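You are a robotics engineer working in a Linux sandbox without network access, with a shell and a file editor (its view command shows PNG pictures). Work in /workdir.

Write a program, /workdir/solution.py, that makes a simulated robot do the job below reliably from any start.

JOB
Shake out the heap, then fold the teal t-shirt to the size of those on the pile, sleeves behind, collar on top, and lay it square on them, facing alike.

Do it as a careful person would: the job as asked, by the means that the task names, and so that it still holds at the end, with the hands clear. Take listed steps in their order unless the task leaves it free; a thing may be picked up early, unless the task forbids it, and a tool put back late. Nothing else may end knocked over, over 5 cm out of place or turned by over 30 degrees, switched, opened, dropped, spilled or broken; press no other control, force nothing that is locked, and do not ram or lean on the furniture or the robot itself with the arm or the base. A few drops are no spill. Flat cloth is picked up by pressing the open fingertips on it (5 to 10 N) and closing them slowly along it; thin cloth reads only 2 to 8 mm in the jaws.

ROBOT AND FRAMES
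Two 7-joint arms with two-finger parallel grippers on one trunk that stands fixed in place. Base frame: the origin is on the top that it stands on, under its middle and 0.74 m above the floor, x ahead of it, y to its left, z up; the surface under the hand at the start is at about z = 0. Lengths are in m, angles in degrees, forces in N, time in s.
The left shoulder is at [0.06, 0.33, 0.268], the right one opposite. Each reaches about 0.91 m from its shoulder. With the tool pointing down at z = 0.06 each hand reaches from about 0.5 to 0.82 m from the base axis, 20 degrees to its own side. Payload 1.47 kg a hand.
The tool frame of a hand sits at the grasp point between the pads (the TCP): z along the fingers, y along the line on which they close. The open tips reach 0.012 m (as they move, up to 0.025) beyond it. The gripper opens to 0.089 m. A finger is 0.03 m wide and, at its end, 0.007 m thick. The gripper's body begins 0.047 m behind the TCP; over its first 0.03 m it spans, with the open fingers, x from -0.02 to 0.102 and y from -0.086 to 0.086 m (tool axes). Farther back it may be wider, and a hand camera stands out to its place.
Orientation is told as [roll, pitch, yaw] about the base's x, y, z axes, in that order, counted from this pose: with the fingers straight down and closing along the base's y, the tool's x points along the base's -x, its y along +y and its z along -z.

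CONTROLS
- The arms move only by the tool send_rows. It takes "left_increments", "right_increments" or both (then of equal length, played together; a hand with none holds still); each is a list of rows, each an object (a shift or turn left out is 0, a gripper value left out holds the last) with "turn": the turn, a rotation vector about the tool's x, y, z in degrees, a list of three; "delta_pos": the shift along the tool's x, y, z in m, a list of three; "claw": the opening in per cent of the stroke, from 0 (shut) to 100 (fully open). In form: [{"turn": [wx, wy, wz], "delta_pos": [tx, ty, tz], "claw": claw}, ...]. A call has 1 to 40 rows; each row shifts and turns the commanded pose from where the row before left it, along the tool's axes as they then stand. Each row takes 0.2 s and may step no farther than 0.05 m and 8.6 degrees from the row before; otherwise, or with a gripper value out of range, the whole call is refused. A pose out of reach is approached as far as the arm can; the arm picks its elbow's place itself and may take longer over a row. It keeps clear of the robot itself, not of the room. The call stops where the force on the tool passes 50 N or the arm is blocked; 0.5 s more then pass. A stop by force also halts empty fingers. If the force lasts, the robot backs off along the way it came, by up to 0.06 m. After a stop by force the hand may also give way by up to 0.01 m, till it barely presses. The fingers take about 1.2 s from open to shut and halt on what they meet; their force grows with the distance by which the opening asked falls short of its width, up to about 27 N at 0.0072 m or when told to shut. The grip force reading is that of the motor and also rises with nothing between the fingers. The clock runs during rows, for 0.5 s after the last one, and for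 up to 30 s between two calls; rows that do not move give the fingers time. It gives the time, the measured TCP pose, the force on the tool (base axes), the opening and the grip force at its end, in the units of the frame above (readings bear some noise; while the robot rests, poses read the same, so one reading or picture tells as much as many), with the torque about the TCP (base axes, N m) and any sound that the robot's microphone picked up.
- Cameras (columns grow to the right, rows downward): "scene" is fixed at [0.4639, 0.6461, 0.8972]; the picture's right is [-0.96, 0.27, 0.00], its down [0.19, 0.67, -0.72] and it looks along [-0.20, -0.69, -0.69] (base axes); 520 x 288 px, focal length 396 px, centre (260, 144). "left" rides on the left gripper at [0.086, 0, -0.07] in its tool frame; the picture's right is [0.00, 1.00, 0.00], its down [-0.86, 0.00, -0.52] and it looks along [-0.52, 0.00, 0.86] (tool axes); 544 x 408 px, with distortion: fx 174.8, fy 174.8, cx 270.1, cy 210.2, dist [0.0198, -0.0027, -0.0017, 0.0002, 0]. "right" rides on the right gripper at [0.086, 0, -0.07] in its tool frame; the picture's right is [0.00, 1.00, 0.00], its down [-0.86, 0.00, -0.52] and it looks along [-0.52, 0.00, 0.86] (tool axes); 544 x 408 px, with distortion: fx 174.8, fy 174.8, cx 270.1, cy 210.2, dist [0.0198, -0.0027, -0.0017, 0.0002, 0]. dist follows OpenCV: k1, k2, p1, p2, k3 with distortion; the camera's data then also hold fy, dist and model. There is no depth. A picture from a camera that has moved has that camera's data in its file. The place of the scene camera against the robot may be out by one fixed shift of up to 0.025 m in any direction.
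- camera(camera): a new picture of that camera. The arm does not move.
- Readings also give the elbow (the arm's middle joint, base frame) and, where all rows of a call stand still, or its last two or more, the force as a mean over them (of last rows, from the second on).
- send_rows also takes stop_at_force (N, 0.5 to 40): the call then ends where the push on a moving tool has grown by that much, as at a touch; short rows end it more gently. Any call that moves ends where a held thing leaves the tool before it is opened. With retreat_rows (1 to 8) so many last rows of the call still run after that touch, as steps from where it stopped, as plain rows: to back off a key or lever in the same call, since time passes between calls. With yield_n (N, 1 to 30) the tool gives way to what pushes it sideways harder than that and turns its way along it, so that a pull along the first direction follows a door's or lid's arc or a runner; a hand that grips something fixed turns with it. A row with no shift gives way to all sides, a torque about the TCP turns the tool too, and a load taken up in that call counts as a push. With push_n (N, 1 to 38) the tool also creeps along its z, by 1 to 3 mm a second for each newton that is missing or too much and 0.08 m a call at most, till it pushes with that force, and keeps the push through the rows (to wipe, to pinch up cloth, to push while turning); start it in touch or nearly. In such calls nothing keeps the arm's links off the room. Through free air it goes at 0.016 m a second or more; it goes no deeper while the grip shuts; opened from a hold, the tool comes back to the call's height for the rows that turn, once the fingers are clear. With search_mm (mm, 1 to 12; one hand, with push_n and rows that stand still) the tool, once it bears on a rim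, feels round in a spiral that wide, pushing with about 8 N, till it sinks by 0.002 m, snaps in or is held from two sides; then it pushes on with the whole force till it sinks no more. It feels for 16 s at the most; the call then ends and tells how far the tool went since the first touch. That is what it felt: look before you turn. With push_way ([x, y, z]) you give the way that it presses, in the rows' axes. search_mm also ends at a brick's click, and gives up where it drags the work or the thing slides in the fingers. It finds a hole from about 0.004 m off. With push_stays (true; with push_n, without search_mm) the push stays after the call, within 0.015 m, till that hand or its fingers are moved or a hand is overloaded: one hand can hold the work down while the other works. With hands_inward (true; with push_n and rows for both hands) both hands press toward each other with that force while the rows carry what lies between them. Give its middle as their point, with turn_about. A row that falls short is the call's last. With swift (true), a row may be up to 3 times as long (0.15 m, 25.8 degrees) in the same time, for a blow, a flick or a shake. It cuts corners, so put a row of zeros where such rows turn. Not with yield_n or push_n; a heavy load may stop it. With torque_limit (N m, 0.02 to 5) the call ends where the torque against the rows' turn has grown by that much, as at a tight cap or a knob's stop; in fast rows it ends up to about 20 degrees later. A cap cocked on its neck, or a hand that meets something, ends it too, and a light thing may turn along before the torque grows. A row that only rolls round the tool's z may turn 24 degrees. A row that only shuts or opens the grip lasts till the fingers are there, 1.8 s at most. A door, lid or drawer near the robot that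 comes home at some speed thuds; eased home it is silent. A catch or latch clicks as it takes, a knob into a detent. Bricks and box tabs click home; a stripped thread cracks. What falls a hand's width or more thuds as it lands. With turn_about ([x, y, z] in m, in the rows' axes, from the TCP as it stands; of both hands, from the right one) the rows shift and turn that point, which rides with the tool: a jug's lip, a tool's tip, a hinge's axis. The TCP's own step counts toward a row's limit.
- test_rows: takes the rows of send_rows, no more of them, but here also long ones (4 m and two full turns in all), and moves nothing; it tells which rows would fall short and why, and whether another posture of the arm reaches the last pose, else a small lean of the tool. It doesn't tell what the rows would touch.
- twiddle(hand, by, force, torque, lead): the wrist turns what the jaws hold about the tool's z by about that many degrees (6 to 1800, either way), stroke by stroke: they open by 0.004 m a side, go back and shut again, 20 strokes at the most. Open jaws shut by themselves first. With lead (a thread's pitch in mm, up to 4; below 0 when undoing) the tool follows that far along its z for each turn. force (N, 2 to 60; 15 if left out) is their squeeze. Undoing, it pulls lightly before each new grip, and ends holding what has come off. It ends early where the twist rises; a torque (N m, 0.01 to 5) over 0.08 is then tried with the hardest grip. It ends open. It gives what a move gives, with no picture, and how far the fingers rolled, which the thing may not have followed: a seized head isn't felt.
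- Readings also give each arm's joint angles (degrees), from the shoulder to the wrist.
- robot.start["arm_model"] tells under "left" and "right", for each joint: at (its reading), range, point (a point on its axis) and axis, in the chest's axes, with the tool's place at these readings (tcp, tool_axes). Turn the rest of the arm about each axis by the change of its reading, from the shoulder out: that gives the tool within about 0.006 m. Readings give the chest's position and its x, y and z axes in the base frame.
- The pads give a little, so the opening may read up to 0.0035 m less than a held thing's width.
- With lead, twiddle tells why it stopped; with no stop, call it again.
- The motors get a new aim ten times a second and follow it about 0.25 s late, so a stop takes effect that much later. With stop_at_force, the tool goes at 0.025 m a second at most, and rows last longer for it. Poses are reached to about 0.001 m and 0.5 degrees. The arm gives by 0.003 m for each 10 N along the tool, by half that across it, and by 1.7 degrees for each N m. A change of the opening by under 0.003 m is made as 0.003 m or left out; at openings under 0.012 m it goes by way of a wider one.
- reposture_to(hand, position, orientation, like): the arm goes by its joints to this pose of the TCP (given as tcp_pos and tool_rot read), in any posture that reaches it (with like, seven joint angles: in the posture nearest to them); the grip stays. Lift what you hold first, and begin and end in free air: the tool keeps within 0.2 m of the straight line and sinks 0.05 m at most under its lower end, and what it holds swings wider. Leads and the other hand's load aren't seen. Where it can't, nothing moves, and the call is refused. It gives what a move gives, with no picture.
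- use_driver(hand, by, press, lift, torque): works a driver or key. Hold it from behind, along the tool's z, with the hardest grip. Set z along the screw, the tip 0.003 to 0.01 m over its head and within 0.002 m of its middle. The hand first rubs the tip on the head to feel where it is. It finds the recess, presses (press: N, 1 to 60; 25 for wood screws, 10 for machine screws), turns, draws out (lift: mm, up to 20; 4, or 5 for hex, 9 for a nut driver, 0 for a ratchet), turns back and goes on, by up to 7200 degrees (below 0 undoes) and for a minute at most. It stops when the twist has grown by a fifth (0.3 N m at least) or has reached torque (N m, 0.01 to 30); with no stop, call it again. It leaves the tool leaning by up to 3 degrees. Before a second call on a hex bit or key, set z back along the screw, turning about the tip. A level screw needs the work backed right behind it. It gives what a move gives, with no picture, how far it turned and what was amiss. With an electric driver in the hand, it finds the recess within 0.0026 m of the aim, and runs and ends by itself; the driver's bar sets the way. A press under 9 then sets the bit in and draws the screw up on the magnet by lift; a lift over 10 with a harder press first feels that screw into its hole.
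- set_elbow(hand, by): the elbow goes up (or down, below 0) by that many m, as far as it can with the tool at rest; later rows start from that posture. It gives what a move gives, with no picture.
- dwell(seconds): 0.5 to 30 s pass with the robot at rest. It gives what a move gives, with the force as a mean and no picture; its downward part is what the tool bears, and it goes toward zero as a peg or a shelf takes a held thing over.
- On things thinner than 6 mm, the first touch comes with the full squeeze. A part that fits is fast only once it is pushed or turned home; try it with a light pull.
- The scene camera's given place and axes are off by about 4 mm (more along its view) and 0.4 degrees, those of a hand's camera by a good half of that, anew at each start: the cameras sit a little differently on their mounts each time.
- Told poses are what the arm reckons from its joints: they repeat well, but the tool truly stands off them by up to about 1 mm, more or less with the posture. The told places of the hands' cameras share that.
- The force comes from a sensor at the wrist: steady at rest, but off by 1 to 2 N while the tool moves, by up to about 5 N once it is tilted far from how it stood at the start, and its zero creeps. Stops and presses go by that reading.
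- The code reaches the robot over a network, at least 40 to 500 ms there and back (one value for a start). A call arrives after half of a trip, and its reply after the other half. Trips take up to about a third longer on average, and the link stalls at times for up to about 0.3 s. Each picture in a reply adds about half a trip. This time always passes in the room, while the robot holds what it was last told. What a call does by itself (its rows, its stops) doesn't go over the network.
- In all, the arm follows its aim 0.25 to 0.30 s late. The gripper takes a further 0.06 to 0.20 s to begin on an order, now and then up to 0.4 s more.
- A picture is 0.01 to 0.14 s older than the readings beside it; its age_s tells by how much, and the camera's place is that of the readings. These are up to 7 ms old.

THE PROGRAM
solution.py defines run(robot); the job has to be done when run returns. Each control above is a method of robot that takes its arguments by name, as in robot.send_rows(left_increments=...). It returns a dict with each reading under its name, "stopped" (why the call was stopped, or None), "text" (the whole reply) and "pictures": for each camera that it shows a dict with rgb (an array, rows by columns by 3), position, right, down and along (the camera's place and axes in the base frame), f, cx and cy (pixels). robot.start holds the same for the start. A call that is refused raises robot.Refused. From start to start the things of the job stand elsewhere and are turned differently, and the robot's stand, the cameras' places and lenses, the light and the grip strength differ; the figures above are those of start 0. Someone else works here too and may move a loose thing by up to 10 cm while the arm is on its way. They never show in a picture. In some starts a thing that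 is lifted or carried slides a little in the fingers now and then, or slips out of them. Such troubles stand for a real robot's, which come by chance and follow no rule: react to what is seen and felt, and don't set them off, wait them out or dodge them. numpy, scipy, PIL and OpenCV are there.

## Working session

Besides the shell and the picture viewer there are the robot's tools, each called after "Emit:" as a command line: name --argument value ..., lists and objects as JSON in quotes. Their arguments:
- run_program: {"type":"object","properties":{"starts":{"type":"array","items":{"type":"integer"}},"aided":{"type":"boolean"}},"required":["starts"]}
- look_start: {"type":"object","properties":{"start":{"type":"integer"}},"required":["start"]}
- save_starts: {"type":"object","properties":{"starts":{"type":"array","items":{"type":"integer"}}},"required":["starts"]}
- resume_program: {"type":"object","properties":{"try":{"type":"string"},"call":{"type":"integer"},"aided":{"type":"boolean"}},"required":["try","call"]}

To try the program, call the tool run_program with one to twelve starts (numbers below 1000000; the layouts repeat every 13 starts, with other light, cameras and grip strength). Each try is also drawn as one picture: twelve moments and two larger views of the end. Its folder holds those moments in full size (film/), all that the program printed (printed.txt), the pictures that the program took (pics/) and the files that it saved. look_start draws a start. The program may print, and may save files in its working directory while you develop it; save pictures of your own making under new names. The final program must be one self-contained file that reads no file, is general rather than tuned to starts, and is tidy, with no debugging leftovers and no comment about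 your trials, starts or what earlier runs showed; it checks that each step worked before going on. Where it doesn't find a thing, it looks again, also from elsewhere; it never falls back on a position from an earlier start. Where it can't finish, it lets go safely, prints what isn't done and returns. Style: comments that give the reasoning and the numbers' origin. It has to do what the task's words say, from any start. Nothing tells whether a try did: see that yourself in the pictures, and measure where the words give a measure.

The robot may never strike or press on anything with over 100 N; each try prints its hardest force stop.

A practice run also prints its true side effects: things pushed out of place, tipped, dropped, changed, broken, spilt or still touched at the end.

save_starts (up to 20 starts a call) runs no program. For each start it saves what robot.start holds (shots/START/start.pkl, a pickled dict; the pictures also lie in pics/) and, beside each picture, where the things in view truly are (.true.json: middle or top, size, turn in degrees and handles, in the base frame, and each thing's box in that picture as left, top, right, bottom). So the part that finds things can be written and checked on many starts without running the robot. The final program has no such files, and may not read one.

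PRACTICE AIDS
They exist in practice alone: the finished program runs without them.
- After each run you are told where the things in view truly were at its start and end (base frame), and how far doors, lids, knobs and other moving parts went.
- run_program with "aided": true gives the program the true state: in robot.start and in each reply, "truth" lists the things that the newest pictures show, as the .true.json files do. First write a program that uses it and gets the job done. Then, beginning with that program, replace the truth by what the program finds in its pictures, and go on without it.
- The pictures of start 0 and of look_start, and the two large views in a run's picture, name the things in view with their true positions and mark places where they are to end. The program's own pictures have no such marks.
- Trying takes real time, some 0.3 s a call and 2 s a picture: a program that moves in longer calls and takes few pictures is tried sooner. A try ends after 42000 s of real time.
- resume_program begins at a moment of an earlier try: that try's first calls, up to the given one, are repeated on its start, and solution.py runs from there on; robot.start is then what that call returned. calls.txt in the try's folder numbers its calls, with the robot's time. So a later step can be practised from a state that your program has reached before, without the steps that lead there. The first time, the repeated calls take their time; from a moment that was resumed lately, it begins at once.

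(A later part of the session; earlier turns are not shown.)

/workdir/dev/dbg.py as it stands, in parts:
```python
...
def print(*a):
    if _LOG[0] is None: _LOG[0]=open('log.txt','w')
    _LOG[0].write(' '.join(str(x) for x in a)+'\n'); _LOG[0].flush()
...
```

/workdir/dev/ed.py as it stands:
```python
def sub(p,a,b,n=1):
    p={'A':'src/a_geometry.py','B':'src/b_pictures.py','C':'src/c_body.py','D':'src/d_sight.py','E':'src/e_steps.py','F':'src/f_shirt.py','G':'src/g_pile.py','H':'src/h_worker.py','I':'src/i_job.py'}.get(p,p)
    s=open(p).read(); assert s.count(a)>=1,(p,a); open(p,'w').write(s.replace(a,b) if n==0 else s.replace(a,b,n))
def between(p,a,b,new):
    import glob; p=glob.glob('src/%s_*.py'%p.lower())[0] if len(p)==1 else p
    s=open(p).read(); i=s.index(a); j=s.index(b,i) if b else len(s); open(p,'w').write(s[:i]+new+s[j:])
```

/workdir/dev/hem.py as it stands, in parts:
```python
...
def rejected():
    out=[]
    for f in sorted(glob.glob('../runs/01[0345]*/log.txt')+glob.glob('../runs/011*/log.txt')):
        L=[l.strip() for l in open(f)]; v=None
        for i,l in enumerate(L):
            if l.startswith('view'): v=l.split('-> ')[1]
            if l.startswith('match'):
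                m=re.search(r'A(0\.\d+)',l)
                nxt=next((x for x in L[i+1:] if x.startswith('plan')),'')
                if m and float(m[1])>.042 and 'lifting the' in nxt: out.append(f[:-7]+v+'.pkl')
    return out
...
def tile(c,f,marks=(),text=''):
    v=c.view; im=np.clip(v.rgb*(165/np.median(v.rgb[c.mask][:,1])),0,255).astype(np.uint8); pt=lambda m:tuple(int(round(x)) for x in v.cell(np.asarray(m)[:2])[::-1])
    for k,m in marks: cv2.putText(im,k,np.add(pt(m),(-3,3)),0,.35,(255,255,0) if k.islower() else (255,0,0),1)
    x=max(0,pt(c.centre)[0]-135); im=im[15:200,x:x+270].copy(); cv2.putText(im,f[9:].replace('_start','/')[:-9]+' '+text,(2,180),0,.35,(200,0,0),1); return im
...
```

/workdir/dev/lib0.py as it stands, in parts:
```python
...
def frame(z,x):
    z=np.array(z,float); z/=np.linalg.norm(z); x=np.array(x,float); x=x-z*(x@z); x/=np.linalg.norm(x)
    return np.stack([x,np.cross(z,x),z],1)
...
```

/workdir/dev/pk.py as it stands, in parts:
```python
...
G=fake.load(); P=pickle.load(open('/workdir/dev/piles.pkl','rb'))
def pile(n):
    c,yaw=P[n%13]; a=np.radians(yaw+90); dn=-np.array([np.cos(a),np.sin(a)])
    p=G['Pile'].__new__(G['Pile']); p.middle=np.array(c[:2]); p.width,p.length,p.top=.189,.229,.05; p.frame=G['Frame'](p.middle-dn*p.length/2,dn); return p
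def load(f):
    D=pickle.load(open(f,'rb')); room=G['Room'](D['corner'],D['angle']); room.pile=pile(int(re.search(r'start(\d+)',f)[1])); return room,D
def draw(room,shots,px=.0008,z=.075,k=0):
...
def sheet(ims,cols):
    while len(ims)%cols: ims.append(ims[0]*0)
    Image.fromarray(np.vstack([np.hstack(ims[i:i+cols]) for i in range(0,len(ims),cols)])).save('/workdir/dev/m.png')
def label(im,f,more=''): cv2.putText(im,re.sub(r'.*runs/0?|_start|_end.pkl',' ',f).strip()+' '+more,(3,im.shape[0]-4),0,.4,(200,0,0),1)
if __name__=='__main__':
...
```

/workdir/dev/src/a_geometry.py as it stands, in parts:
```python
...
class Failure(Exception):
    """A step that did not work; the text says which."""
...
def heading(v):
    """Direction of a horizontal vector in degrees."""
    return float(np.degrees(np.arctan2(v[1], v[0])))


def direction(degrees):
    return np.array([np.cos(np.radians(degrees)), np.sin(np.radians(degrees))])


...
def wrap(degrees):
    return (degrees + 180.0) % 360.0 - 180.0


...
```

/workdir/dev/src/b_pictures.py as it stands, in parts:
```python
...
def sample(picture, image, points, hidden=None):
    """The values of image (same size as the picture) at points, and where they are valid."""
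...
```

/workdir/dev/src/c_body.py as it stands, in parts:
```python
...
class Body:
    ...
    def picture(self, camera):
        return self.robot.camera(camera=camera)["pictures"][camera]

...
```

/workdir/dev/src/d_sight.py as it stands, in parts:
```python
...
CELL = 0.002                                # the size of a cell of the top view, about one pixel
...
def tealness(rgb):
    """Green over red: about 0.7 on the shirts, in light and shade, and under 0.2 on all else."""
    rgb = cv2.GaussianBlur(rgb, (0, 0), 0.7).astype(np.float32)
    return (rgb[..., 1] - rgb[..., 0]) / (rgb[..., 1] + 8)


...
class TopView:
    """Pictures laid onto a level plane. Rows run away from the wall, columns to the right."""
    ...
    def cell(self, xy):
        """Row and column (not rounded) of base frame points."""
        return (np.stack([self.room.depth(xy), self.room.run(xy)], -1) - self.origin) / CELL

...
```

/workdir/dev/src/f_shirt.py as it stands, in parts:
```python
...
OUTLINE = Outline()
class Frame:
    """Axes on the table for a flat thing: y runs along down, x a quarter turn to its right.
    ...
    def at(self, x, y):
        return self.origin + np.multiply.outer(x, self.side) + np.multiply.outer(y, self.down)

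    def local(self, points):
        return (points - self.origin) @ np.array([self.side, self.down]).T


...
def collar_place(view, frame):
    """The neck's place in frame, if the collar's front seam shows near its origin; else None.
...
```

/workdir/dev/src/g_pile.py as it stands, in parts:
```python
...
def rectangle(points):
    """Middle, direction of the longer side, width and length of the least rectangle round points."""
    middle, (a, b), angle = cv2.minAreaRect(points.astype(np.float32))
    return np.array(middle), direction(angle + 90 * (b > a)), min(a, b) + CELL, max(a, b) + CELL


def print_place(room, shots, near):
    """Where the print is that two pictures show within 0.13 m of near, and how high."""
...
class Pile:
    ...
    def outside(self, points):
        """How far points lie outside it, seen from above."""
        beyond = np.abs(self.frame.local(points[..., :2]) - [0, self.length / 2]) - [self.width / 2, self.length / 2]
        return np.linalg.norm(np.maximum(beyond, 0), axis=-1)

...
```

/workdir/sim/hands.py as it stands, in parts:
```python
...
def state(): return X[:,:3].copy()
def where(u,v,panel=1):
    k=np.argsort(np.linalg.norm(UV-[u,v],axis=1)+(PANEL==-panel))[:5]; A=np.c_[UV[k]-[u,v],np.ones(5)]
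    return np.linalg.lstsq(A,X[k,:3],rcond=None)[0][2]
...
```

```bash
cd /workdir/dev && ls src; grep -n "^def \|^class " src/b_*.py src/d_*.py; grep -n "class TopView" -A62 src/*.py | cut -d- -f3- ; grep -n "^def sample" -A16 src/*.py | cut -d- -f3-; ls ../runs/*/v*_end.pkl | sed 's/..\/runs\///; s/_start/:/; s/_end.pkl//' | tr '\n' ' '
```

```text
a_geometry.py
b_pictures.py
c_body.py
d_sight.py
e_steps.py
f_shirt.py
g_pile.py
h_worker.py
i_job.py
src/b_pictures.py:5:def project(picture, points):
src/b_pictures.py:25:def own_gripper(picture, wide_open=False):
src/b_pictures.py:38:def sample(picture, image, points, hidden=None):
src/b_pictures.py:47:def find_room(pictures):
src/b_pictures.py:90:def saturation(rgb):
src/d_sight.py:10:def tealness(rgb):
src/d_sight.py:16:def warmth(rgb):
src/d_sight.py:22:def covered_by_arms(picture, balls, radii):
src/d_sight.py:36:class TopView:
src/d_sight.py:96:class Eyes:
src/d_sight.py:36:class TopView:
    """Pictures laid onto a level plane. Rows run away from the wall, columns to the right."""

    def __init__(self, room, shots, height=0.004):
        self.room = room
        self.shots = shots
        self.origin = np.array([-0.03, -0.08])     # depth and run of the first cell
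        depth, run = np.meshgrid(np.arange(-0.03, room.DEPTH + 0.06, CELL),
                                 np.arange(-0.08, room.LENGTH + 0.02, CELL), indexing="ij")
        self.xy = room.place(depth[..., None], run[..., None])
        points = np.dstack([self.xy, np.full(depth.shape, height)])
        self.rgb = np.zeros(depth.shape + (3,), np.uint8)
        self.teal = np.zeros(depth.shape, np.float32)
        self.warm = np.zeros(depth.shape, np.float32)
        self.least_teal = np.full(depth.shape, 9, np.float32)
        best = np.zeros(depth.shape)
        for picture, hidden in shots:
            rgb, seen = sample(picture, picture["rgb"], points, hidden)
            teal, warm = tealness(rgb), warmth(rgb)
            # Each cell is taken from the picture that looks down on it most steeply.
            rays = picture["position"] - points
            steep = seen * rays[..., 2] / np.linalg.norm(rays, axis=2)
            use = steep > best
            best = np.maximum(best, steep)
            self.rgb[use], self.teal[use], self.warm[use] = rgb[use], teal[use], warm[use]
            # The print counts as cloth, and so does the blurred line around it.
            printed = ndimage.binary_dilation(ndimage.binary_erosion(warm > 0.62), iterations=4)
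            self.least_teal[seen] = np.minimum(self.least_teal, np.maximum(teal, printed))[seen]
        self.seen = best > 0
        self.least_teal[~self.seen] = 0

    def cell(self, xy):
        """Row and column (not rounded) of base frame points."""
        return (np.stack([self.room.depth(xy), self.room.run(xy)], -1) - self.origin) / CELL

    def at(self, image, xy):
        rc = np.rint(self.cell(xy)).astype(int)
        return image[np.clip(rc[..., 0], 0, image.shape[0] - 1), np.clip(rc[..., 1], 0, image.shape[1] - 1)]

    def darker(self, xy, way):
        """By what share the cloth at xy (n by m by 2) is darker than 0.005 m to both sides along way."""
        light = np.log(self.rgb[..., 1] + np.float32(5))
        before, on, after = (cv2.remap(light, self.cell(xy + off * way)[..., ::-1].astype(np.float32), None, cv2.INTER_LINEAR)
                             for off in (-0.005, 0, 0.005))
        return np.minimum(before, after) - on

    def cloth_parts(self, without=False):
        """The patches of cloth, the largest first, each with the share of wood around it."""
        labels, count = ndimage.label(ndimage.binary_opening((self.least_teal > 0.33) & ~np.asarray(without)))
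        bare = self.seen & (self.teal < 0.25)
        wood = self.warm > np.median(self.warm[bare]) + 0.17
        sizes = np.bincount(labels.ravel(), minlength=count + 1)[1:] * CELL ** 2
        parts = []
        for k in np.argsort(-sizes)[:np.sum(sizes > 0.006)]:
            mask = ndimage.binary_fill_holes(labels == k + 1)
            ring = ndimage.binary_dilation(mask, iterations=6) & ~mask & bare
            parts.append((mask, wood[ring].sum() / max(ring.sum(), 1)))
        return parts


class Eyes:
    """Takes the hand cameras to where they see a stretch of the table."""

src/b_pictures.py:38:def sample(picture, image, points, hidden=None):
    """The values of image (same size as the picture) at points, and where they are valid."""
    u, v, seen = project(picture, points)
    u, v = u.astype(np.float32), v.astype(np.float32)
    if hidden is not None:
        seen &= cv2.remap(hidden.astype(np.uint8), u, v, cv2.INTER_NEAREST) == 0
    return cv2.remap(image, u, v, cv2.INTER_LINEAR), seen


def find_room(pictures):
    """The table's place from hand cameras' pictures: the dark joint between top and wall gives
    its back edge, and the steps in brightness at its two ends give the rest."""
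    views = []
    for p in pictures:
        grey = cv2.GaussianBlur(p["rgb"].astype(np.float32).mean(2), (0, 0), 1.0)
        views.append((p, np.log(grey + 5), own_gripper(p, True) | (saturation(p["rgb"]) > 0.3)))

010:0/v15 010:12/v15 010:2/v20 010:7/v15 010:9/v15 011:3/v28 011:4/v18 011:7/v23 011:9/v30 013:20/v14 013:24/v14 014:26/v23 014:28/v21 014:30/v20 014:31/v20 014:32/v20 014:33/v20 014:34/v25 014:35/v22 014:36/v19 015:38/v17 015:39/v24 015:41/v18 015:42/v18 015:45/v18 015:47/v21 015:48/v24 017:50/v23 017:50/v28 017:50/v33 017:50/v35 017:51/v20 017:51/v25 017:51/v30 017:51/v32 017:53/v24 017:54/v15 017:54/v20 017:54/v25 017:54/v27 017:55/v28 017:56/v21 017:56/v26 017:56/v31 017:56/v33 017:58/v27 017:58/v32 017:58/v37 017:59/v19 017:59/v24 017:59/v29 017:59/v31 017:60/v19 017:60/v24 017:60/v29 017:60/v31 
```

```bash
cd /workdir/dev && cat > pk2.py <<'E'
from pk import *
import glob
from scipy import ndimage
globals().update({k:G[k] for k in('sample','tealness','warmth','direction','above','Frame','rectangle','heading','wrap','CELL','print_place','Failure','OUTLINE')})
def rim(pile,picture,middle):
    ways=direction(heading(pile.frame.side)+np.arange(0,360,3)).T
    loc=np.abs(np.c_[ways@pile.frame.side,ways@pile.frame.down]/[pile.width/2,pile.length/2])
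    radii=np.linalg.norm(loc,6,axis=1)[:,None]**-1+np.arange(-.04,.07,.001)
    xy=middle+radii[...,None]*ways[:,None]; z=pile.top+.02
    rgb=sample(picture,picture['rgb'],np.dstack([xy,np.full(radii.shape,z)]))[0]
    teal=(tealness(rgb)>.4); teal=np.cumsum(teal[:,::-1],1)[:,::-1]>1
    eye=picture['position']; over=pile.outside(eye[:2]+(xy-eye[:2])*(eye[2]-pile.top+.012)/(eye[2]-z))<.002
    light=np.log(rgb[...,1]+5.); step=np.roll(light,2,1)-np.roll(light,-2,1)
    inner=np.roll(teal,-3,1)&over; inner[:,:3]=False
    score=np.where(inner,np.clip(np.maximum(step,-.5*step),0,.2),0)-~teal
    last=teal&~np.roll(teal,-1,1); score[last]=np.where(over,.07,.3)[last]
    n=score.shape[1]; jump=.012*np.abs(np.subtract.outer(range(n),range(n))); total=np.zeros(n); came=[]
    for row in np.tile(score,(2,1)):
        came.append((total-jump).argmax(1)); total=(total-jump).max(1)+row
    path=[total.argmax()]
    for c in came[:0:-1]: path.append(c[path[-1]])
    path=np.array(path[::-1]); m=len(ways); path=np.r_[path[m:m+m//2],path[m//2:m]]
    return xy[np.arange(m),path]
if __name__=='__main__':
  ims=[]
  for f in sum([sorted(glob.glob('../runs/%s*/v*_end.pkl'%g)) for g in sys.argv[1:]],[]):
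    room,D=load(f); im,c=draw(room,D['shots'],.0012,.07); pile=room.pile; mid=pile.middle
    try: mid=print_place(room,D['shots'],mid)[:2]-(OUTLINE.PRINT-pile.length/2)*pile.frame.down
    except Exception as e: pass
    R=rim(pile,D['shots'][0][0],mid)
    for q in pile.frame.local(R): cv2.circle(im,c(*q),1,(255,0,255),-1)
    m,al,w,l=rectangle(R); label(im,f,'%.0fx%.0f f%.2f'%(w*1e3-2,l*1e3-2,cv2.contourArea(R.astype(np.float32))/(w-.002)/(l-.002))); ims.append(im)
  sheet(ims,8)
E
python3 pk2.py 017
```

```text
(no output)
```

View /workdir/dev/m.png

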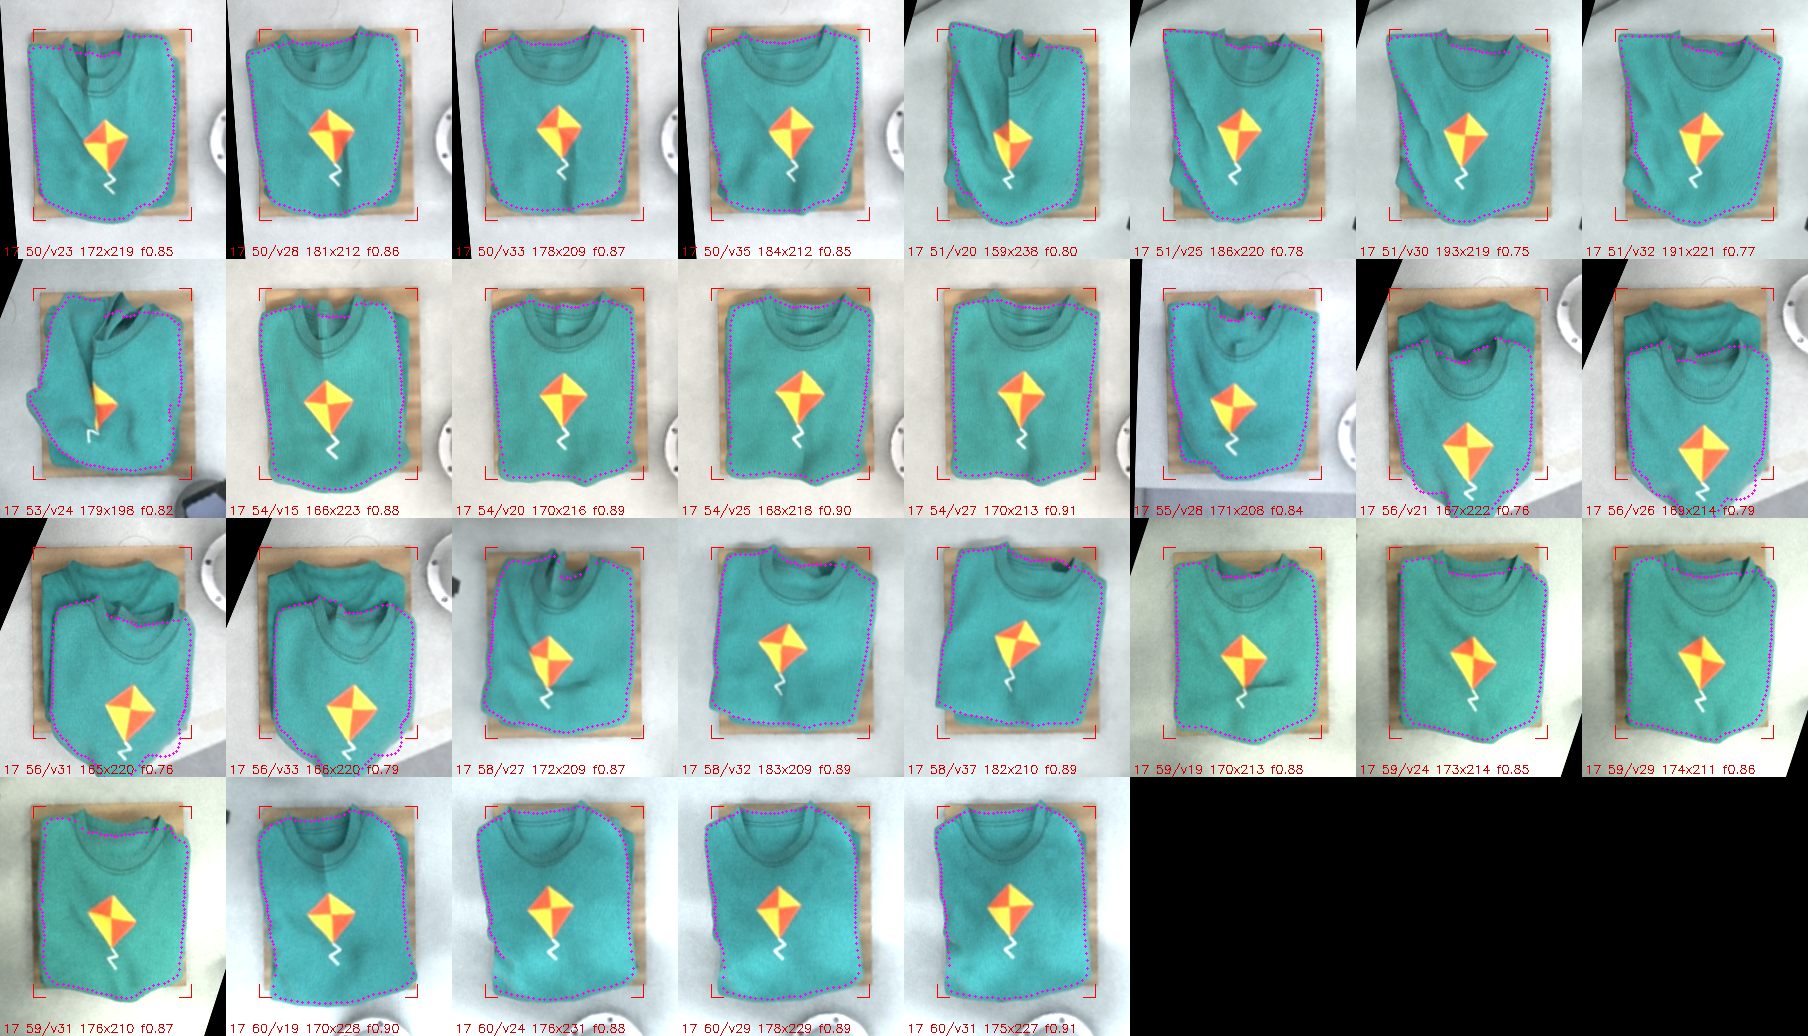

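```bash
cd /workdir/dev && cp -r src old/c14 && sed -n 1,21p src/d_sight.py && sed -n 1,75p src/f_shirt.py && cat ed.py
```

```text
# ---------------------------------------------------------------- seeing the table from above

CELL = 0.002                                # the size of a cell of the top view, about one pixel
CAMERA_PLACE = np.array([0.086, 0, -0.095])  # a hand camera from the fingertips, and its axes
CAMERA_AXES = np.array([[0, 1, 0], [-0.856, 0, -0.517], [-0.517, 0, 0.856]])


def tealness(rgb):
    """Green over red: about 0.7 on the shirts, in light and shade, and under 0.2 on all else."""
    rgb = cv2.GaussianBlur(rgb, (0, 0), 0.7).astype(np.float32)
    return (rgb[..., 1] - rgb[..., 0]) / (rgb[..., 1] + 8)


def warmth(rgb):
    """Red over blue: about 0.8 on the print, 0.45 on the wooden board, near 0 on the table."""
    rgb = cv2.GaussianBlur(rgb, (0, 0), 0.7).astype(np.float32)
    return (rgb[..., 0] - rgb[..., 2]) / (rgb[..., 0] + 8)




# ---------------------------------------------------------------- the shirt's shape

class Outline:
    """The outline of the flat shirt, as measured in top views: x across from its middle, y down
    from the collar's tips. Each stretch is named after the part that it bounds."""

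    HALF = [("collar", 0, 0.012), ("collar", 0.033, 0.009), ("collar", 0.052, 0.0),
            ("shoulder", 0.066, 0.013), ("sleeve", 0.136, 0.042), ("sleeve", 0.195, 0.072),
            ("sleeve", 0.247, 0.106), ("sleeve", 0.203, 0.188), ("side", 0.163, 0.180),
            ("side", 0.154, 0.26), ("hem", 0.150, 0.42), (None, 0, 0.42)]
    LENGTH, HALF_WIDTH = 0.42, 0.152
    HALF_SPAN = 0.235    # from the middle to a cuff, less the cloth that a pinch takes up
    PRINT = 0.135        # y of the print on the chest

    def __init__(self):
        points, normals, names = [], [], []
        for (name, *a), (_, *b) in zip(self.HALF, self.HALF[1:]):
            step = np.subtract(b, a)
            count = max(1, round(np.linalg.norm(step) / 0.008))
            points += [a + step * (k + 0.5) / count for k in range(count)]
            normals += [-across(unit(step))] * count
            names += [name] * count
        self.points = np.vstack([points, np.multiply(points, [-1, 1])])
        self.normals = np.vstack([normals, np.multiply(normals, [-1, 1])])
        self.names = np.array(names * 2)

    def top_edge(self, x):
        """y of the shoulder line at x."""
        return np.interp(abs(x), *np.array([p[1:] for p in self.HALF[:7]]).T)


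OUTLINE = Outline()


class Frame:
    """Axes on the table for a flat thing: y runs along down, x a quarter turn to its right.

    So on a shirt that lies face down, x points to its wearer's left."""

    def __init__(self, origin, down):
        self.origin, self.down = np.asarray(origin, float), unit(down)
        self.side = -across(self.down)

    def at(self, x, y):
        return self.origin + np.multiply.outer(x, self.side) + np.multiply.outer(y, self.down)

    def local(self, points):
        return (points - self.origin) @ np.array([self.side, self.down]).T


# The shirt's frame; the sign of x on the side that was matched; how well the outline meets the
# rim in all (0 to 1), and for each part of that side.
Match = namedtuple("Match", "frame side score parts")
# A corner's place, and the directions in which its two edges lead up to it.
Corner = namedtuple("Corner", "tip out down")


class Cloth:
    """The shirt's silhouette in a top view."""

    def __init__(self, view, mask):
        self.view, self.mask = view, mask
        self.points = view.xy[mask]
        self.area = mask.sum() * CELL ** 2
        self.centre = self.points.mean(0)
        coloured = view.xy[mask & (view.warm > 0.5)]
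        self.print = coloured.mean(0) if len(coloured) * CELL ** 2 > 4e-5 else None
        inside, outside = ndimage.distance_transform_edt(mask), ndimage.distance_transform_edt(~mask)
        self.distance = ndimage.gaussian_filter((outside - inside + mask - 0.5) * CELL, 1.0)
        by_depth, by_run = np.gradient(ndimage.gaussian_filter(self.distance, 1.5), CELL)
        self.outward = -by_depth[..., None] * view.room.ahead - by_run[..., None] * view.room.left
        self.rim = mask & (inside < 1.2)

def sub(p,a,b,n=1):
    p={'A':'src/a_geometry.py','B':'src/b_pictures.py','C':'src/c_body.py','D':'src/d_sight.py','E':'src/e_steps.py','F':'src/f_shirt.py','G':'src/g_pile.py','H':'src/h_worker.py','I':'src/i_job.py'}.get(p,p)
    s=open(p).read(); assert s.count(a)>=1,(p,a); open(p,'w').write(s.replace(a,b) if n==0 else s.replace(a,b,n))
def between(p,a,b,new):
    import glob; p=glob.glob('src/%s_*.py'%p.lower())[0] if len(p)==1 else p
    s=open(p).read(); i=s.index(a); j=s.index(b,i) if b else len(s); open(p,'w').write(s[:i]+new+s[j:])
```

```bash
cd /workdir/dev && cat > /tmp/e.py <<'E'
from ed import *
between('G','class Packet:',None,'''def best_loop(score, stiffness):
    """One column of score for each row, round a ring of rows, with the highest sum; each column
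    of difference between neighbours costs stiffness."""
    rows, columns = score.shape
    jumps = stiffness * np.abs(np.subtract.outer(range(columns), range(columns)))
    total, before = np.zeros(columns), []
    # Of two rounds the middle one is taken, where the free ends do not matter.
    for row in np.tile(score, (2, 1)):
        before.append((total - jumps).argmax(1))
        total = (total - jumps).max(1) + row
    path = [total.argmax()]
    for step in before[:0:-1]:
        path.insert(0, step[path[0]])
    return np.roll(path[rows // 2:][:rows], rows // 2)


class Packet:
    """The folded shirt as it lies on the pile, from two pictures as for the pile itself.

    Its frame starts in its middle; turn and shift are what it lies off the pile by."""

    def __init__(self, room, shots):
        pile = self.pile = room.pile
        kite = print_place(room, shots, pile.middle)
        if kite[2] < pile.top + 0.012:
            raise Failure("the shirt does not cover the pile")
        rim = self.rim = self.trace(shots[0][0], kite[:2] - (OUTLINE.PRINT - pile.length / 2) * pile.frame.down)
        # Four times an edge's direction is the same for all edges of a rectangle.
        chords = (np.roll(rim, 8, 0) - rim) @ [1, 1j]
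        self.turn = wrap(np.angle(np.sum(chords ** 4 / np.abs(chords) ** 3), True) - 4 * heading(pile.frame.down)) / 4
        axes = Frame(pile.middle, direction(heading(pile.frame.down) + self.turn))
        low, high = axes.local(rim).min(0), axes.local(rim).max(0)
        self.size, self.frame = high - low, Frame(axes.at(*(low + high) / 2), axes.down)
        self.shift = self.frame.origin - pile.middle
        self.view = TopView(room, shots[:1], kite[2] - 0.01)
        self.collar = collar_place(self.view, Frame(self.frame.at(0, -self.size[1] / 2), axes.down))

    def trace(self, picture, middle):
        """Points round its rim, which shows against the board by its colour, and against the
        shirt below by a step in brightness."""
        pile, eye, height = self.pile, picture["position"], self.pile.top + 0.018
        ways = direction(np.arange(0, 360, 3)).T
        # The search runs from 0.04 m within a rounded rectangle of the pile's size to 0.07 m outside it.
        expected = 2 / np.linalg.norm(pile.frame.local(pile.frame.origin + ways) / [pile.width, pile.length], 6, axis=1)
        xy = middle + (expected[:, None] + np.arange(-0.04, 0.07, 0.001))[..., None] * ways[:, None]
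        rgb, _ = sample(picture, picture["rgb"], np.dstack([xy, np.full(xy.shape[:2], height)]))
        teal = np.cumsum(tealness(rgb)[:, ::-1] > 0.25, 1)[:, ::-1] > 0
        over_pile = pile.outside(eye[:2] + (xy - eye[:2]) * (eye[2] - pile.top + 0.012) / (eye[2] - height)) < 0.003
        light = np.log(rgb[..., 1] + np.float32(5))
        step = ndimage.correlate1d(light, [1, 0, 0, 0, -1], 1)
        # The shirt below is mostly the darker one. An outer edge in line with the pile's may be the pile's.
        score = np.where(np.roll(teal, -5, 1) & teal & over_pile, np.minimum(np.maximum(step, -step / 2), 0.2), teal - 1.0)
        outer = teal & ~np.roll(teal, -1, 1)
        score[outer] = np.where(over_pile, 0.12, 0.3)[outer]
        return xy[np.arange(len(xy)), best_loop(score, 0.012)]

    def wrinkles(self):
        """The area of its top, print and collar aside, where the brightness steps by 2 per cent a millimetre."""
        view = self.view
        top = cv2.fillPoly(np.zeros(view.seen.shape, np.uint8), [np.rint(view.cell(self.rim)[:, ::-1]).astype(np.int32)], 1) > 0
        plain = ndimage.binary_erosion(top, iterations=8) & ndimage.binary_erosion(view.teal > 0.8 * np.median(view.teal[top]), iterations=4)
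        if self.collar is not None:
            plain &= np.linalg.norm(self.frame.local(view.xy) + [0, self.size[1] / 2] - self.collar, axis=2) > 0.07
        slope = ndimage.gaussian_gradient_magnitude(np.log(view.rgb[..., 1] + np.float32(5)), 1.0) / CELL
        return np.sum(plain & (slope > 20)) * CELL ** 2

    def faults(self):
        """Its faults of shape, each as a share of what is allowed."""
        x, y = self.frame.local(self.rim).T
        edges = [(x, np.abs(y) < 0.085), (-x, np.abs(y) < 0.085), (y, np.abs(x) < 0.065)]
        return dict(size=np.abs(self.size - [self.pile.width, self.pile.length]).max() / 0.025,
                    sticking_out=max(out.max() - np.median(out[along & (out > 0)]) for out, along in edges) / 0.015,
                    # The pile's shirts fill 0.9 of their rectangle.
                    roundness=(0.9 - cv2.contourArea(self.rim.astype(np.float32)) / self.size.prod()) / 0.08,
                    collar=2 if self.collar is None else abs(self.collar[0]) / 0.025,
                    wrinkles=self.wrinkles() / 6e-4)
''')
E
PYTHONPATH=. python3 /tmp/e.py; cat > pk2.py <<'E'
from pk import *
import glob
ims=[]
for f in sum([sorted(glob.glob('../runs/%s*/v*_end.pkl'%g)) for g in sys.argv[1:]],[]):
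    room,D=load(f); im,c=draw(room,D['shots'],.0012,.068); pile=room.pile
    try:
        p=G['Packet'](room,D['shots']); F=p.faults()
        for q in pile.frame.local(p.rim): im[c(*q)[::-1][0]%im.shape[0],c(*q)[0]%im.shape[1]]=(255,0,255)
        label(im,f,'%.0fx%.0f t%.0f'%(*p.size*1e3,p.turn)); cv2.putText(im,' '.join('%s%.1f'%(k[:2],v) for k,v in F.items()),(2,10),0,.38,(0,0,160),1)
        if D['truth']:
            for q in D['truth']['corners']: cv2.circle(im,c(*room.pile.frame.local(np.array(q[:2]))),2,(255,255,0),-1)
    except G['Failure'] as e: label(im,f,str(e))
    ims.append(im)
sheet(ims,8)
E
python3 pk2.py 017
```

```text
(no output)
```

View /workdir/dev/m.png

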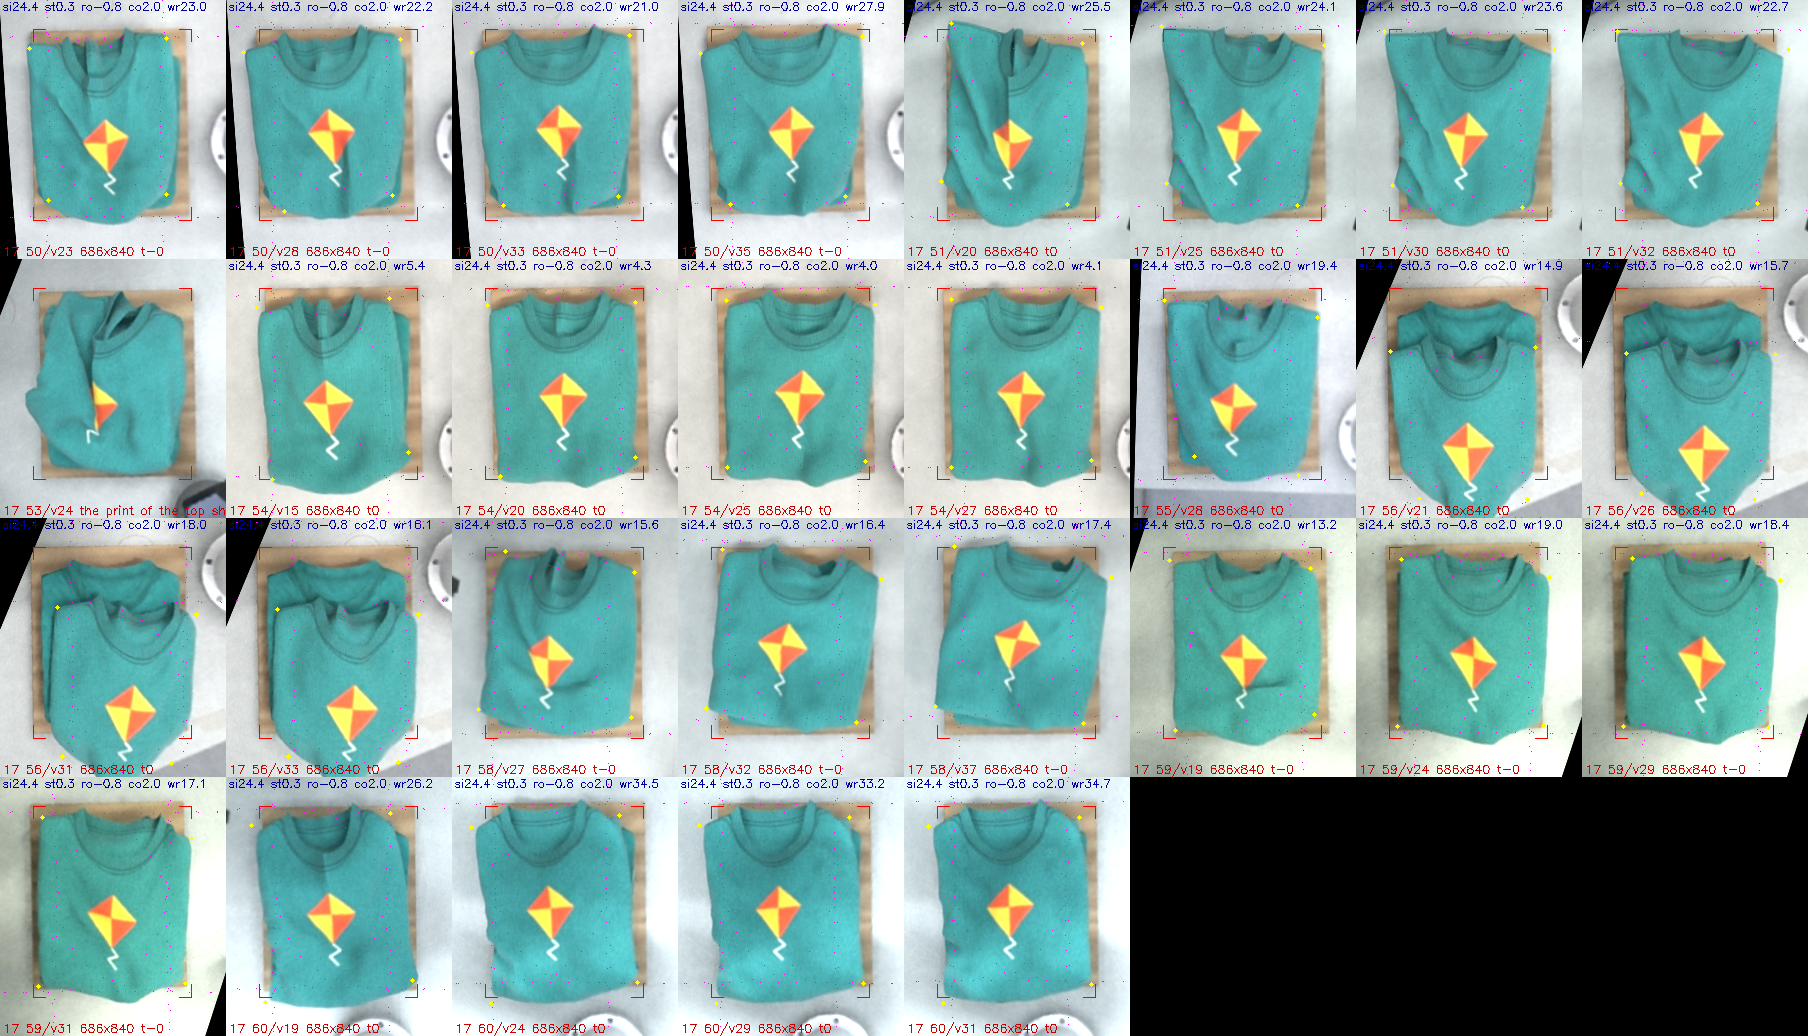

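```bash
cd /workdir/dev && python3 -c "
from ed import *
sub('G','expected = 2 /','expected = 0.5 /')
sub('pk2.py','        label(im,f,\'%.0fx','        print(f[9:-8],\'%.0fx%.0f t%.0f\'%(*p.size*1e3,p.turn),(pile.frame.local(pile.frame.origin+p.shift)*1e3).round(),\' \'.join(\'%s%.1f\'%(k[:2],v) for k,v in F.items()), (np.ptp(p.frame.local(np.array(D[\'truth\'][\'corners\'])[:,:2]),axis=0)*1e3).round() if D[\'truth\'] else 0)\n        label(im,f,\'%.0fx')
"; python3 pk2.py 017; python3 -c "
import pickle; D=pickle.load(open('../runs/017_start54/v27_end.pkl','rb')); print(D['truth']); print([t for t in D['all'] if t['name']!='teal t-shirt'][:3])" | cut -c1-1500
```

```text
17_start50/v23 179x228 t-3 [-8.  4.] si0.4 st0.6 ro0.6 co0.5 wr1.0 [166. 188.]
17_start50/v28 189x223 t-4 [-11.   0.] si0.2 st0.5 ro0.7 co0.1 wr0.8 [188. 195.]
17_start50/v33 186x219 t-4 [-10.  -3.] si0.4 st0.3 ro0.5 co0.2 wr0.6 [190. 193.]
17_start50/v35 191x222 t-3 [-7. -3.] si0.3 st0.5 ro0.8 co0.2 wr0.7 [195. 192.]
17_start51/v20 177x238 t6 [-5.  3.] si0.5 st1.0 ro1.2 co0.7 wr2.3 [161. 202.]
17_start51/v25 190x234 t-0 [-0.  1.] si0.2 st0.9 ro1.4 co0.5 wr0.9 [196. 216.]
17_start51/v30 198x232 t2 [-4.  5.] si0.4 st1.3 ro1.4 co0.4 wr1.1 [205. 203.]
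17_start51/v32 196x235 t-1 [8. 4.] si0.3 st1.0 ro1.7 co0.6 wr0.4 [204. 209.]
17_start54/v15 171x236 t-5 [-5. 13.] si0.7 st0.4 ro0.2 co0.2 wr0.0 [166. 207.]
17_start54/v20 175x228 t-2 [0. 8.] si0.6 st0.4 ro0.1 co0.1 wr0.0 [177. 205.]
17_start54/v25 177x227 t2 [8. 7.] si0.5 st0.4 ro0.1 co0.2 wr0.2 [179. 199.]
17_start54/v27 177x230 t2 [7. 6.] si0.5 st0.5 ro0.2 co0.2 wr0.4 [181. 202.]
17_start55/v28 179x216 t2 [-3.  9.] si0.5 st0.6 ro0.8 co0.4 wr0.8 [184. 203.]
17_start56/v21 173x228 t-2 [-5. 60.] si0.6 st2.2 ro1.6 co0.2 wr0.1 [175. 181.]
17_start56/v26 178x222 t5 [-0. 61.] si0.5 st1.7 ro1.6 co0.2 wr0.0 [178. 181.]
17_start56/v31 173x224 t6 [ 8. 61.] si0.6 st1.8 ro1.7 co0.6 wr0.0 [167. 188.]
17_start56/v33 172x225 t4 [ 5. 61.] si0.7 st1.8 ro1.3 co0.7 wr0.0 [169. 180.]
17_start58/v27 182x221 t3 [-6. -0.] si0.3 st0.4 ro0.5 co0.5 wr1.4 [184. 191.]
17_start58/v32 189x218 t6 [ 3. -5.] si0.4 st0.1 ro0.1 co0.0 wr0.0 [193. 191.]
17_start58/v37 189x222 t8 [ 6. -5.] si0.3 st0.3 ro0.2 co0.2 wr0.2 [191. 194.]
17_start59/v19 177x226 t-0 [5. 9.] si0.5 st0.7 ro0.4 co0.1 wr0.7 [174. 205.]
17_start59/v24 180x225 t3 [3. 6.] si0.4 st0.5 ro0.2 co0.2 wr0.1 [181. 199.]
17_start59/v29 178x224 t4 [6. 7.] si0.4 st0.5 ro0.1 co0.3 wr0.1 [179. 201.]
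17_start59/v31 182x226 t3 [-1.  6.] si0.3 st0.6 ro0.2 co0.2 wr0.1 [181. 203.]
17_start60/v19 181x236 t-7 [-4.  8.] si0.3 st0.4 ro0.2 co0.3 wr0.0 [178. 213.]
17_start60/v24 182x239 t-7 [-7.  1.] si0.4 st0.3 ro0.1 co0.4 wr0.0 [178. 212.]
17_start60/v29 184x236 t-6 [-6.  2.] si0.3 st0.3 ro0.1 co0.3 wr0.0 [181. 215.]
17_start60/v31 182x236 t-5 [-5.  1.] si0.3 st0.4 ro-0.0 co0.2 wr0.1 [182. 212.]
{'name': 'teal t-shirt', 'centre': [0.15, -0.519, 0.065], 'corners': [[0.067, -0.442, 0.074], [0.067, -0.61, 0.068], [0.269, -0.6, 0.059], [0.25, -0.42, 0.057]], 'top_z': 0.093, 'own_corners': [[0.24, -0.478, 0.055], [0.22, -0.526, 0.054], [0.195, -0.482, 0.069], [0.175, -0.548, 0.072]], 'lies_open': 0.26, 'neck': [0.264, -0.505, 0.061]}
[{'name': 'folded teal t-shirt', 'centre': [0.164, -0.527, 0.039], 'size': [0.189, 0.229, 0.021], 'yaw': -87.0, 'tilt': 0, 'foot_top_z': [0.029, 0.05]}, {'name': 'folded teal t-shirt', 'centre': [0.173, -0.524, 0.018], 'size': [0.189, 0.229, 0.021], 'yaw': -89.0, 'tilt': 0, 'foot_top_z': [0.006, 0.03]}, {'name': 'display board', 'centre': [0.167, -0.525, 0.004], 'size': [0.224, 0.27, 0.008], 'yaw': -88.0, 'tilt': 0, 'foot_top_z': [0.0, 0.008]}]
```

```bash
cd /workdir/dev && python3 pk2.py 014 015 >/dev/null; python3 - <<'E'
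# the pile's own top shirt, measured the same way
from pk import *
import glob,json
for n in (50,51,53,54,56,58,59,60):
    d=glob.glob('../runs/017*start%d'%n)[0]; room,D=load(sorted(glob.glob(d+'/v*_end.pkl'))[0]); fs=sorted(glob.glob(d+'/pics/*.png'))[5:7]; shots=[]
    for f in fs:
        p=json.load(open(f[:-3]+'json')); p={k:(np.array(v) if isinstance(v,list) else v) for k,v in p.items()}; p['rgb']=np.array(Image.open(f).convert('RGB')); shots.append(({**D['shots'][0][0],**p},D['shots'][0][1]&False))
    room.pile.top=.02; room.pile.width-=.0; 
    try: p=G['Packet'](room,shots); print(n,(p.size*1e3).round(),round(p.turn,1),(p.shift*1e3).round(),' '.join('%s%.2f'%(k[:2],v) for k,v in p.faults().items()))
    except Exception as e: print(n,e)
E
```

```text
50 [182. 219.] 0.5 [-5. -4.] si0.41 st0.13 ro-0.28 co0.00 wr0.00
51 [179. 215.] 0.9 [-3.  1.] si0.56 st0.12 ro-0.26 co0.00 wr0.00
53 [180. 217.] 0.3 [-5.  0.] si0.46 st0.12 ro-0.34 co0.00 wr0.00
54 [181. 218.] 0.4 [-3.  3.] si0.42 st0.17 ro-0.24 co0.00 wr0.00
56 [182. 218.] 0.3 [-1.  2.] si0.45 st0.15 ro-0.30 co0.08 wr0.00
58 [182. 218.] 0.7 [-1. -2.] si0.44 st0.15 ro-0.34 co0.00 wr0.00
59 [181. 217.] 0.1 [ 2. -1.] si0.46 st0.17 ro-0.27 co0.08 wr0.00
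60 [180. 217.] 0.5 [ 1. -1.] si0.50 st0.17 ro-0.23 co0.08 wr0.00
```

View /workdir/dev/m.png

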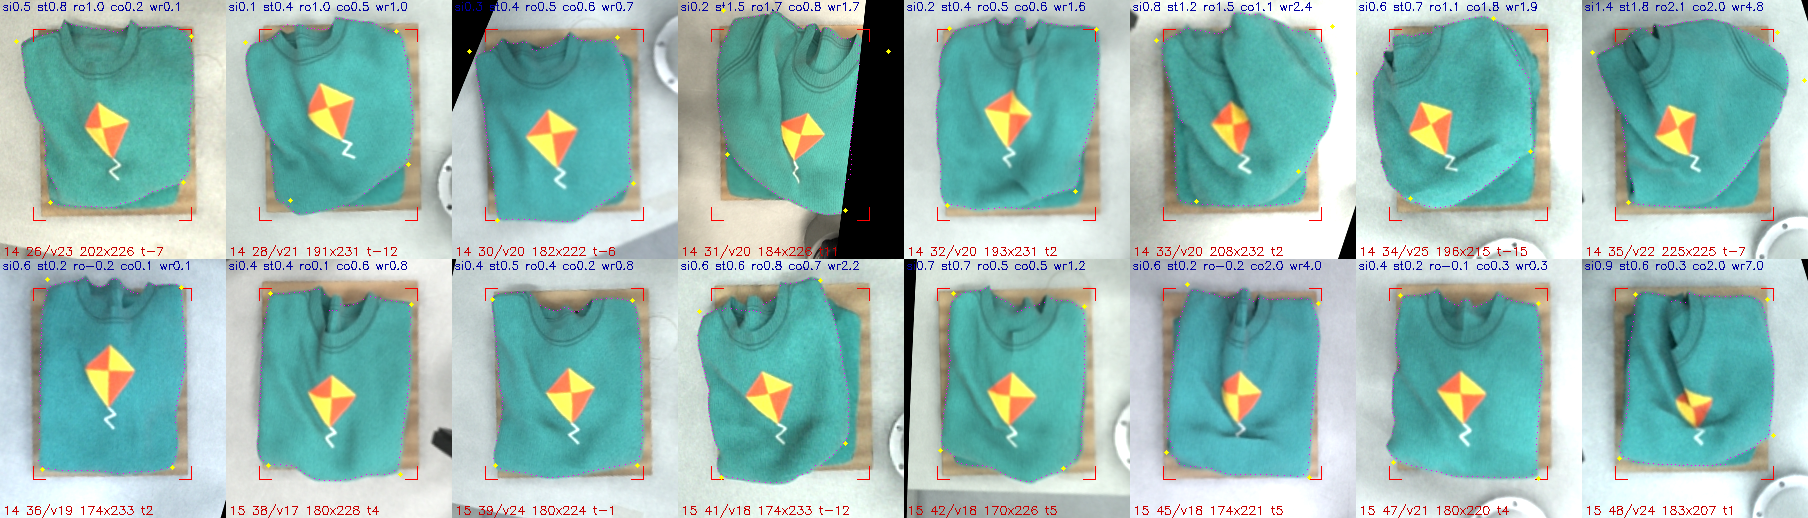

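```bash
cd /workdir/dev
python3 - <<'E'
import glob,numpy as np
from numpy import array
for n in (50,54,58,59,60):
    L=[eval(l,{'array':array,'np':np}) for l in open('../runs/017_start%d/state.txt'%n)]
    out=[]
    for a,b in zip(L,L[1:]):
        if b['kw'].get('push_n') in(3,5):
            h='right' if 'right_increments' in b['kw'] else 'left'
            out.append('%dN z%.0f>%.0f F%s rot%s dt%.1f'%(b['kw']['push_n'],a[h+'_tcp_pos'][2]*1e3,b[h+'_tcp_pos'][2]*1e3,b[h+'_wrist_force'],np.round(b[h+'_tool_rot']).astype(int).tolist(),b['clock']-a['clock']))
    print(n); print('\n'.join('  '+o for o in out[:3]+out[6:]))
E
cat src/e_steps.py | sed -n '/^class Pinch/,/^class Lay/p'; grep -n "def shortening" -A6 src/*.py | cut -d- -f3-
```

```text
50
  5N z96>77 F[0.4, -0.9, 1.7] rot[0, -12, 175] dt4.3
  5N z96>79 F[0.1, -1.2, 1.9] rot[0, -12, 160] dt4.2
  5N z95>76 F[-0.3, 0.5, 3.4] rot[0, -12, 84] dt4.3
  3N z84>79 F[0.0, -1.3, 1.0] rot[0, -12, 159] dt3.1
54
  5N z98>72 F[0.7, -0.4, 2.6] rot[0, 12, 4] dt4.5
  5N z98>76 F[-0.1, -0.1, 3.0] rot[0, 12, -11] dt4.6
  5N z98>75 F[-0.6, 0.5, 2.7] rot[0, -12, 94] dt4.6
  3N z86>79 F[-0.4, 1.2, 1.7] rot[0, -12, -176] dt3.4
58
  5N z95>74 F[0.4, -1.1, 1.7] rot[0, 0, -178] dt4.4
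  5N z96>75 F[0.5, -0.5, 3.0] rot[0, -12, -178] dt4.4
  5N z97>71 F[-0.7, 0.0, 2.2] rot[0, -12, 92] dt4.3
59
  5N z93>72 F[0.4, 0.6, 1.7] rot[0, -12, -155] dt4.4
  5N z94>76 F[0.7, -0.1, 2.0] rot[0, -12, -155] dt4.5
  5N z94>74 F[0.9, 0.2, 2.4] rot[0, -12, -80] dt4.3
  3N z81>76 F[-0.8, 1.6, 2.6] rot[0, 12, 25] dt3.3
60
  5N z89>67 F[0.1, 0.2, 5.3] rot[0, -12, 173] dt4.3
  5N z90>75 F[0.7, 0.5, 3.2] rot[0, -12, 172] dt4.3
  5N z90>72 F[-0.3, 1.1, 4.5] rot[0, -24, 98] dt4.3
  3N z77>74 F[-0.1, -0.8, 1.8] rot[0, -12, 173] dt3.0
class Pinch:
    """A place to pinch cloth. The fingers stand open along the line out, around middle.

    They meet at point. With one_sided (0 to 1), that is where the inner finger stands, and the outer
    one sweeps the cloth up to it, so that the rest of the shirt is not drawn along."""

    HOVER = 0.007
    TILTS = (0, -12, 12, -24, 24, -36, 36)

    def __init__(self, middle, out, opening=0.034, one_sided=0.0, twists=(0,), surface=0.003, easy_tilt=18):
        self.middle, self.out, self.opening = np.asarray(middle, float), unit(out), opening
        self.reach = one_sided * opening / 2
        self.point = self.middle - self.reach * self.out
        self.twists, self.surface, self.easy_tilt = twists, surface, easy_tilt

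    def approach(self, tilts=TILTS):
        """A step to just over the cloth.

        The hand may tilt about the closing line only, so that both fingers touch alike; their
        lower corners, 0.012 m from the middle, then come first."""
        ways, costs = [], []
        for twist in self.twists:
            for yaw in heading(self.out) + twist + np.array([-90, 90]):
                for tilt in tilts:
                    z = self.surface + self.HOVER + 0.012 * abs(np.sin(np.radians(tilt))) - shortening(self.opening)
                    ways.append(pose(self.middle, z, yaw, tilt * direction(yaw)))
                    costs.append((tilt / self.easy_tilt) ** 2 + abs(twist) / 20)
        return Step(ways, costs)


class Lay:
src/e_steps.py:27:def shortening(opening):
    """How far open fingertips stand back from shut ones: they swing on links of 0.055 m."""
    return 0.055 - np.sqrt(0.055 ** 2 - np.maximum(opening / 2 - 0.008, 0) ** 2)


class Pinch:
    """A place to pinch cloth. The fingers stand open along the line out, around middle.
```

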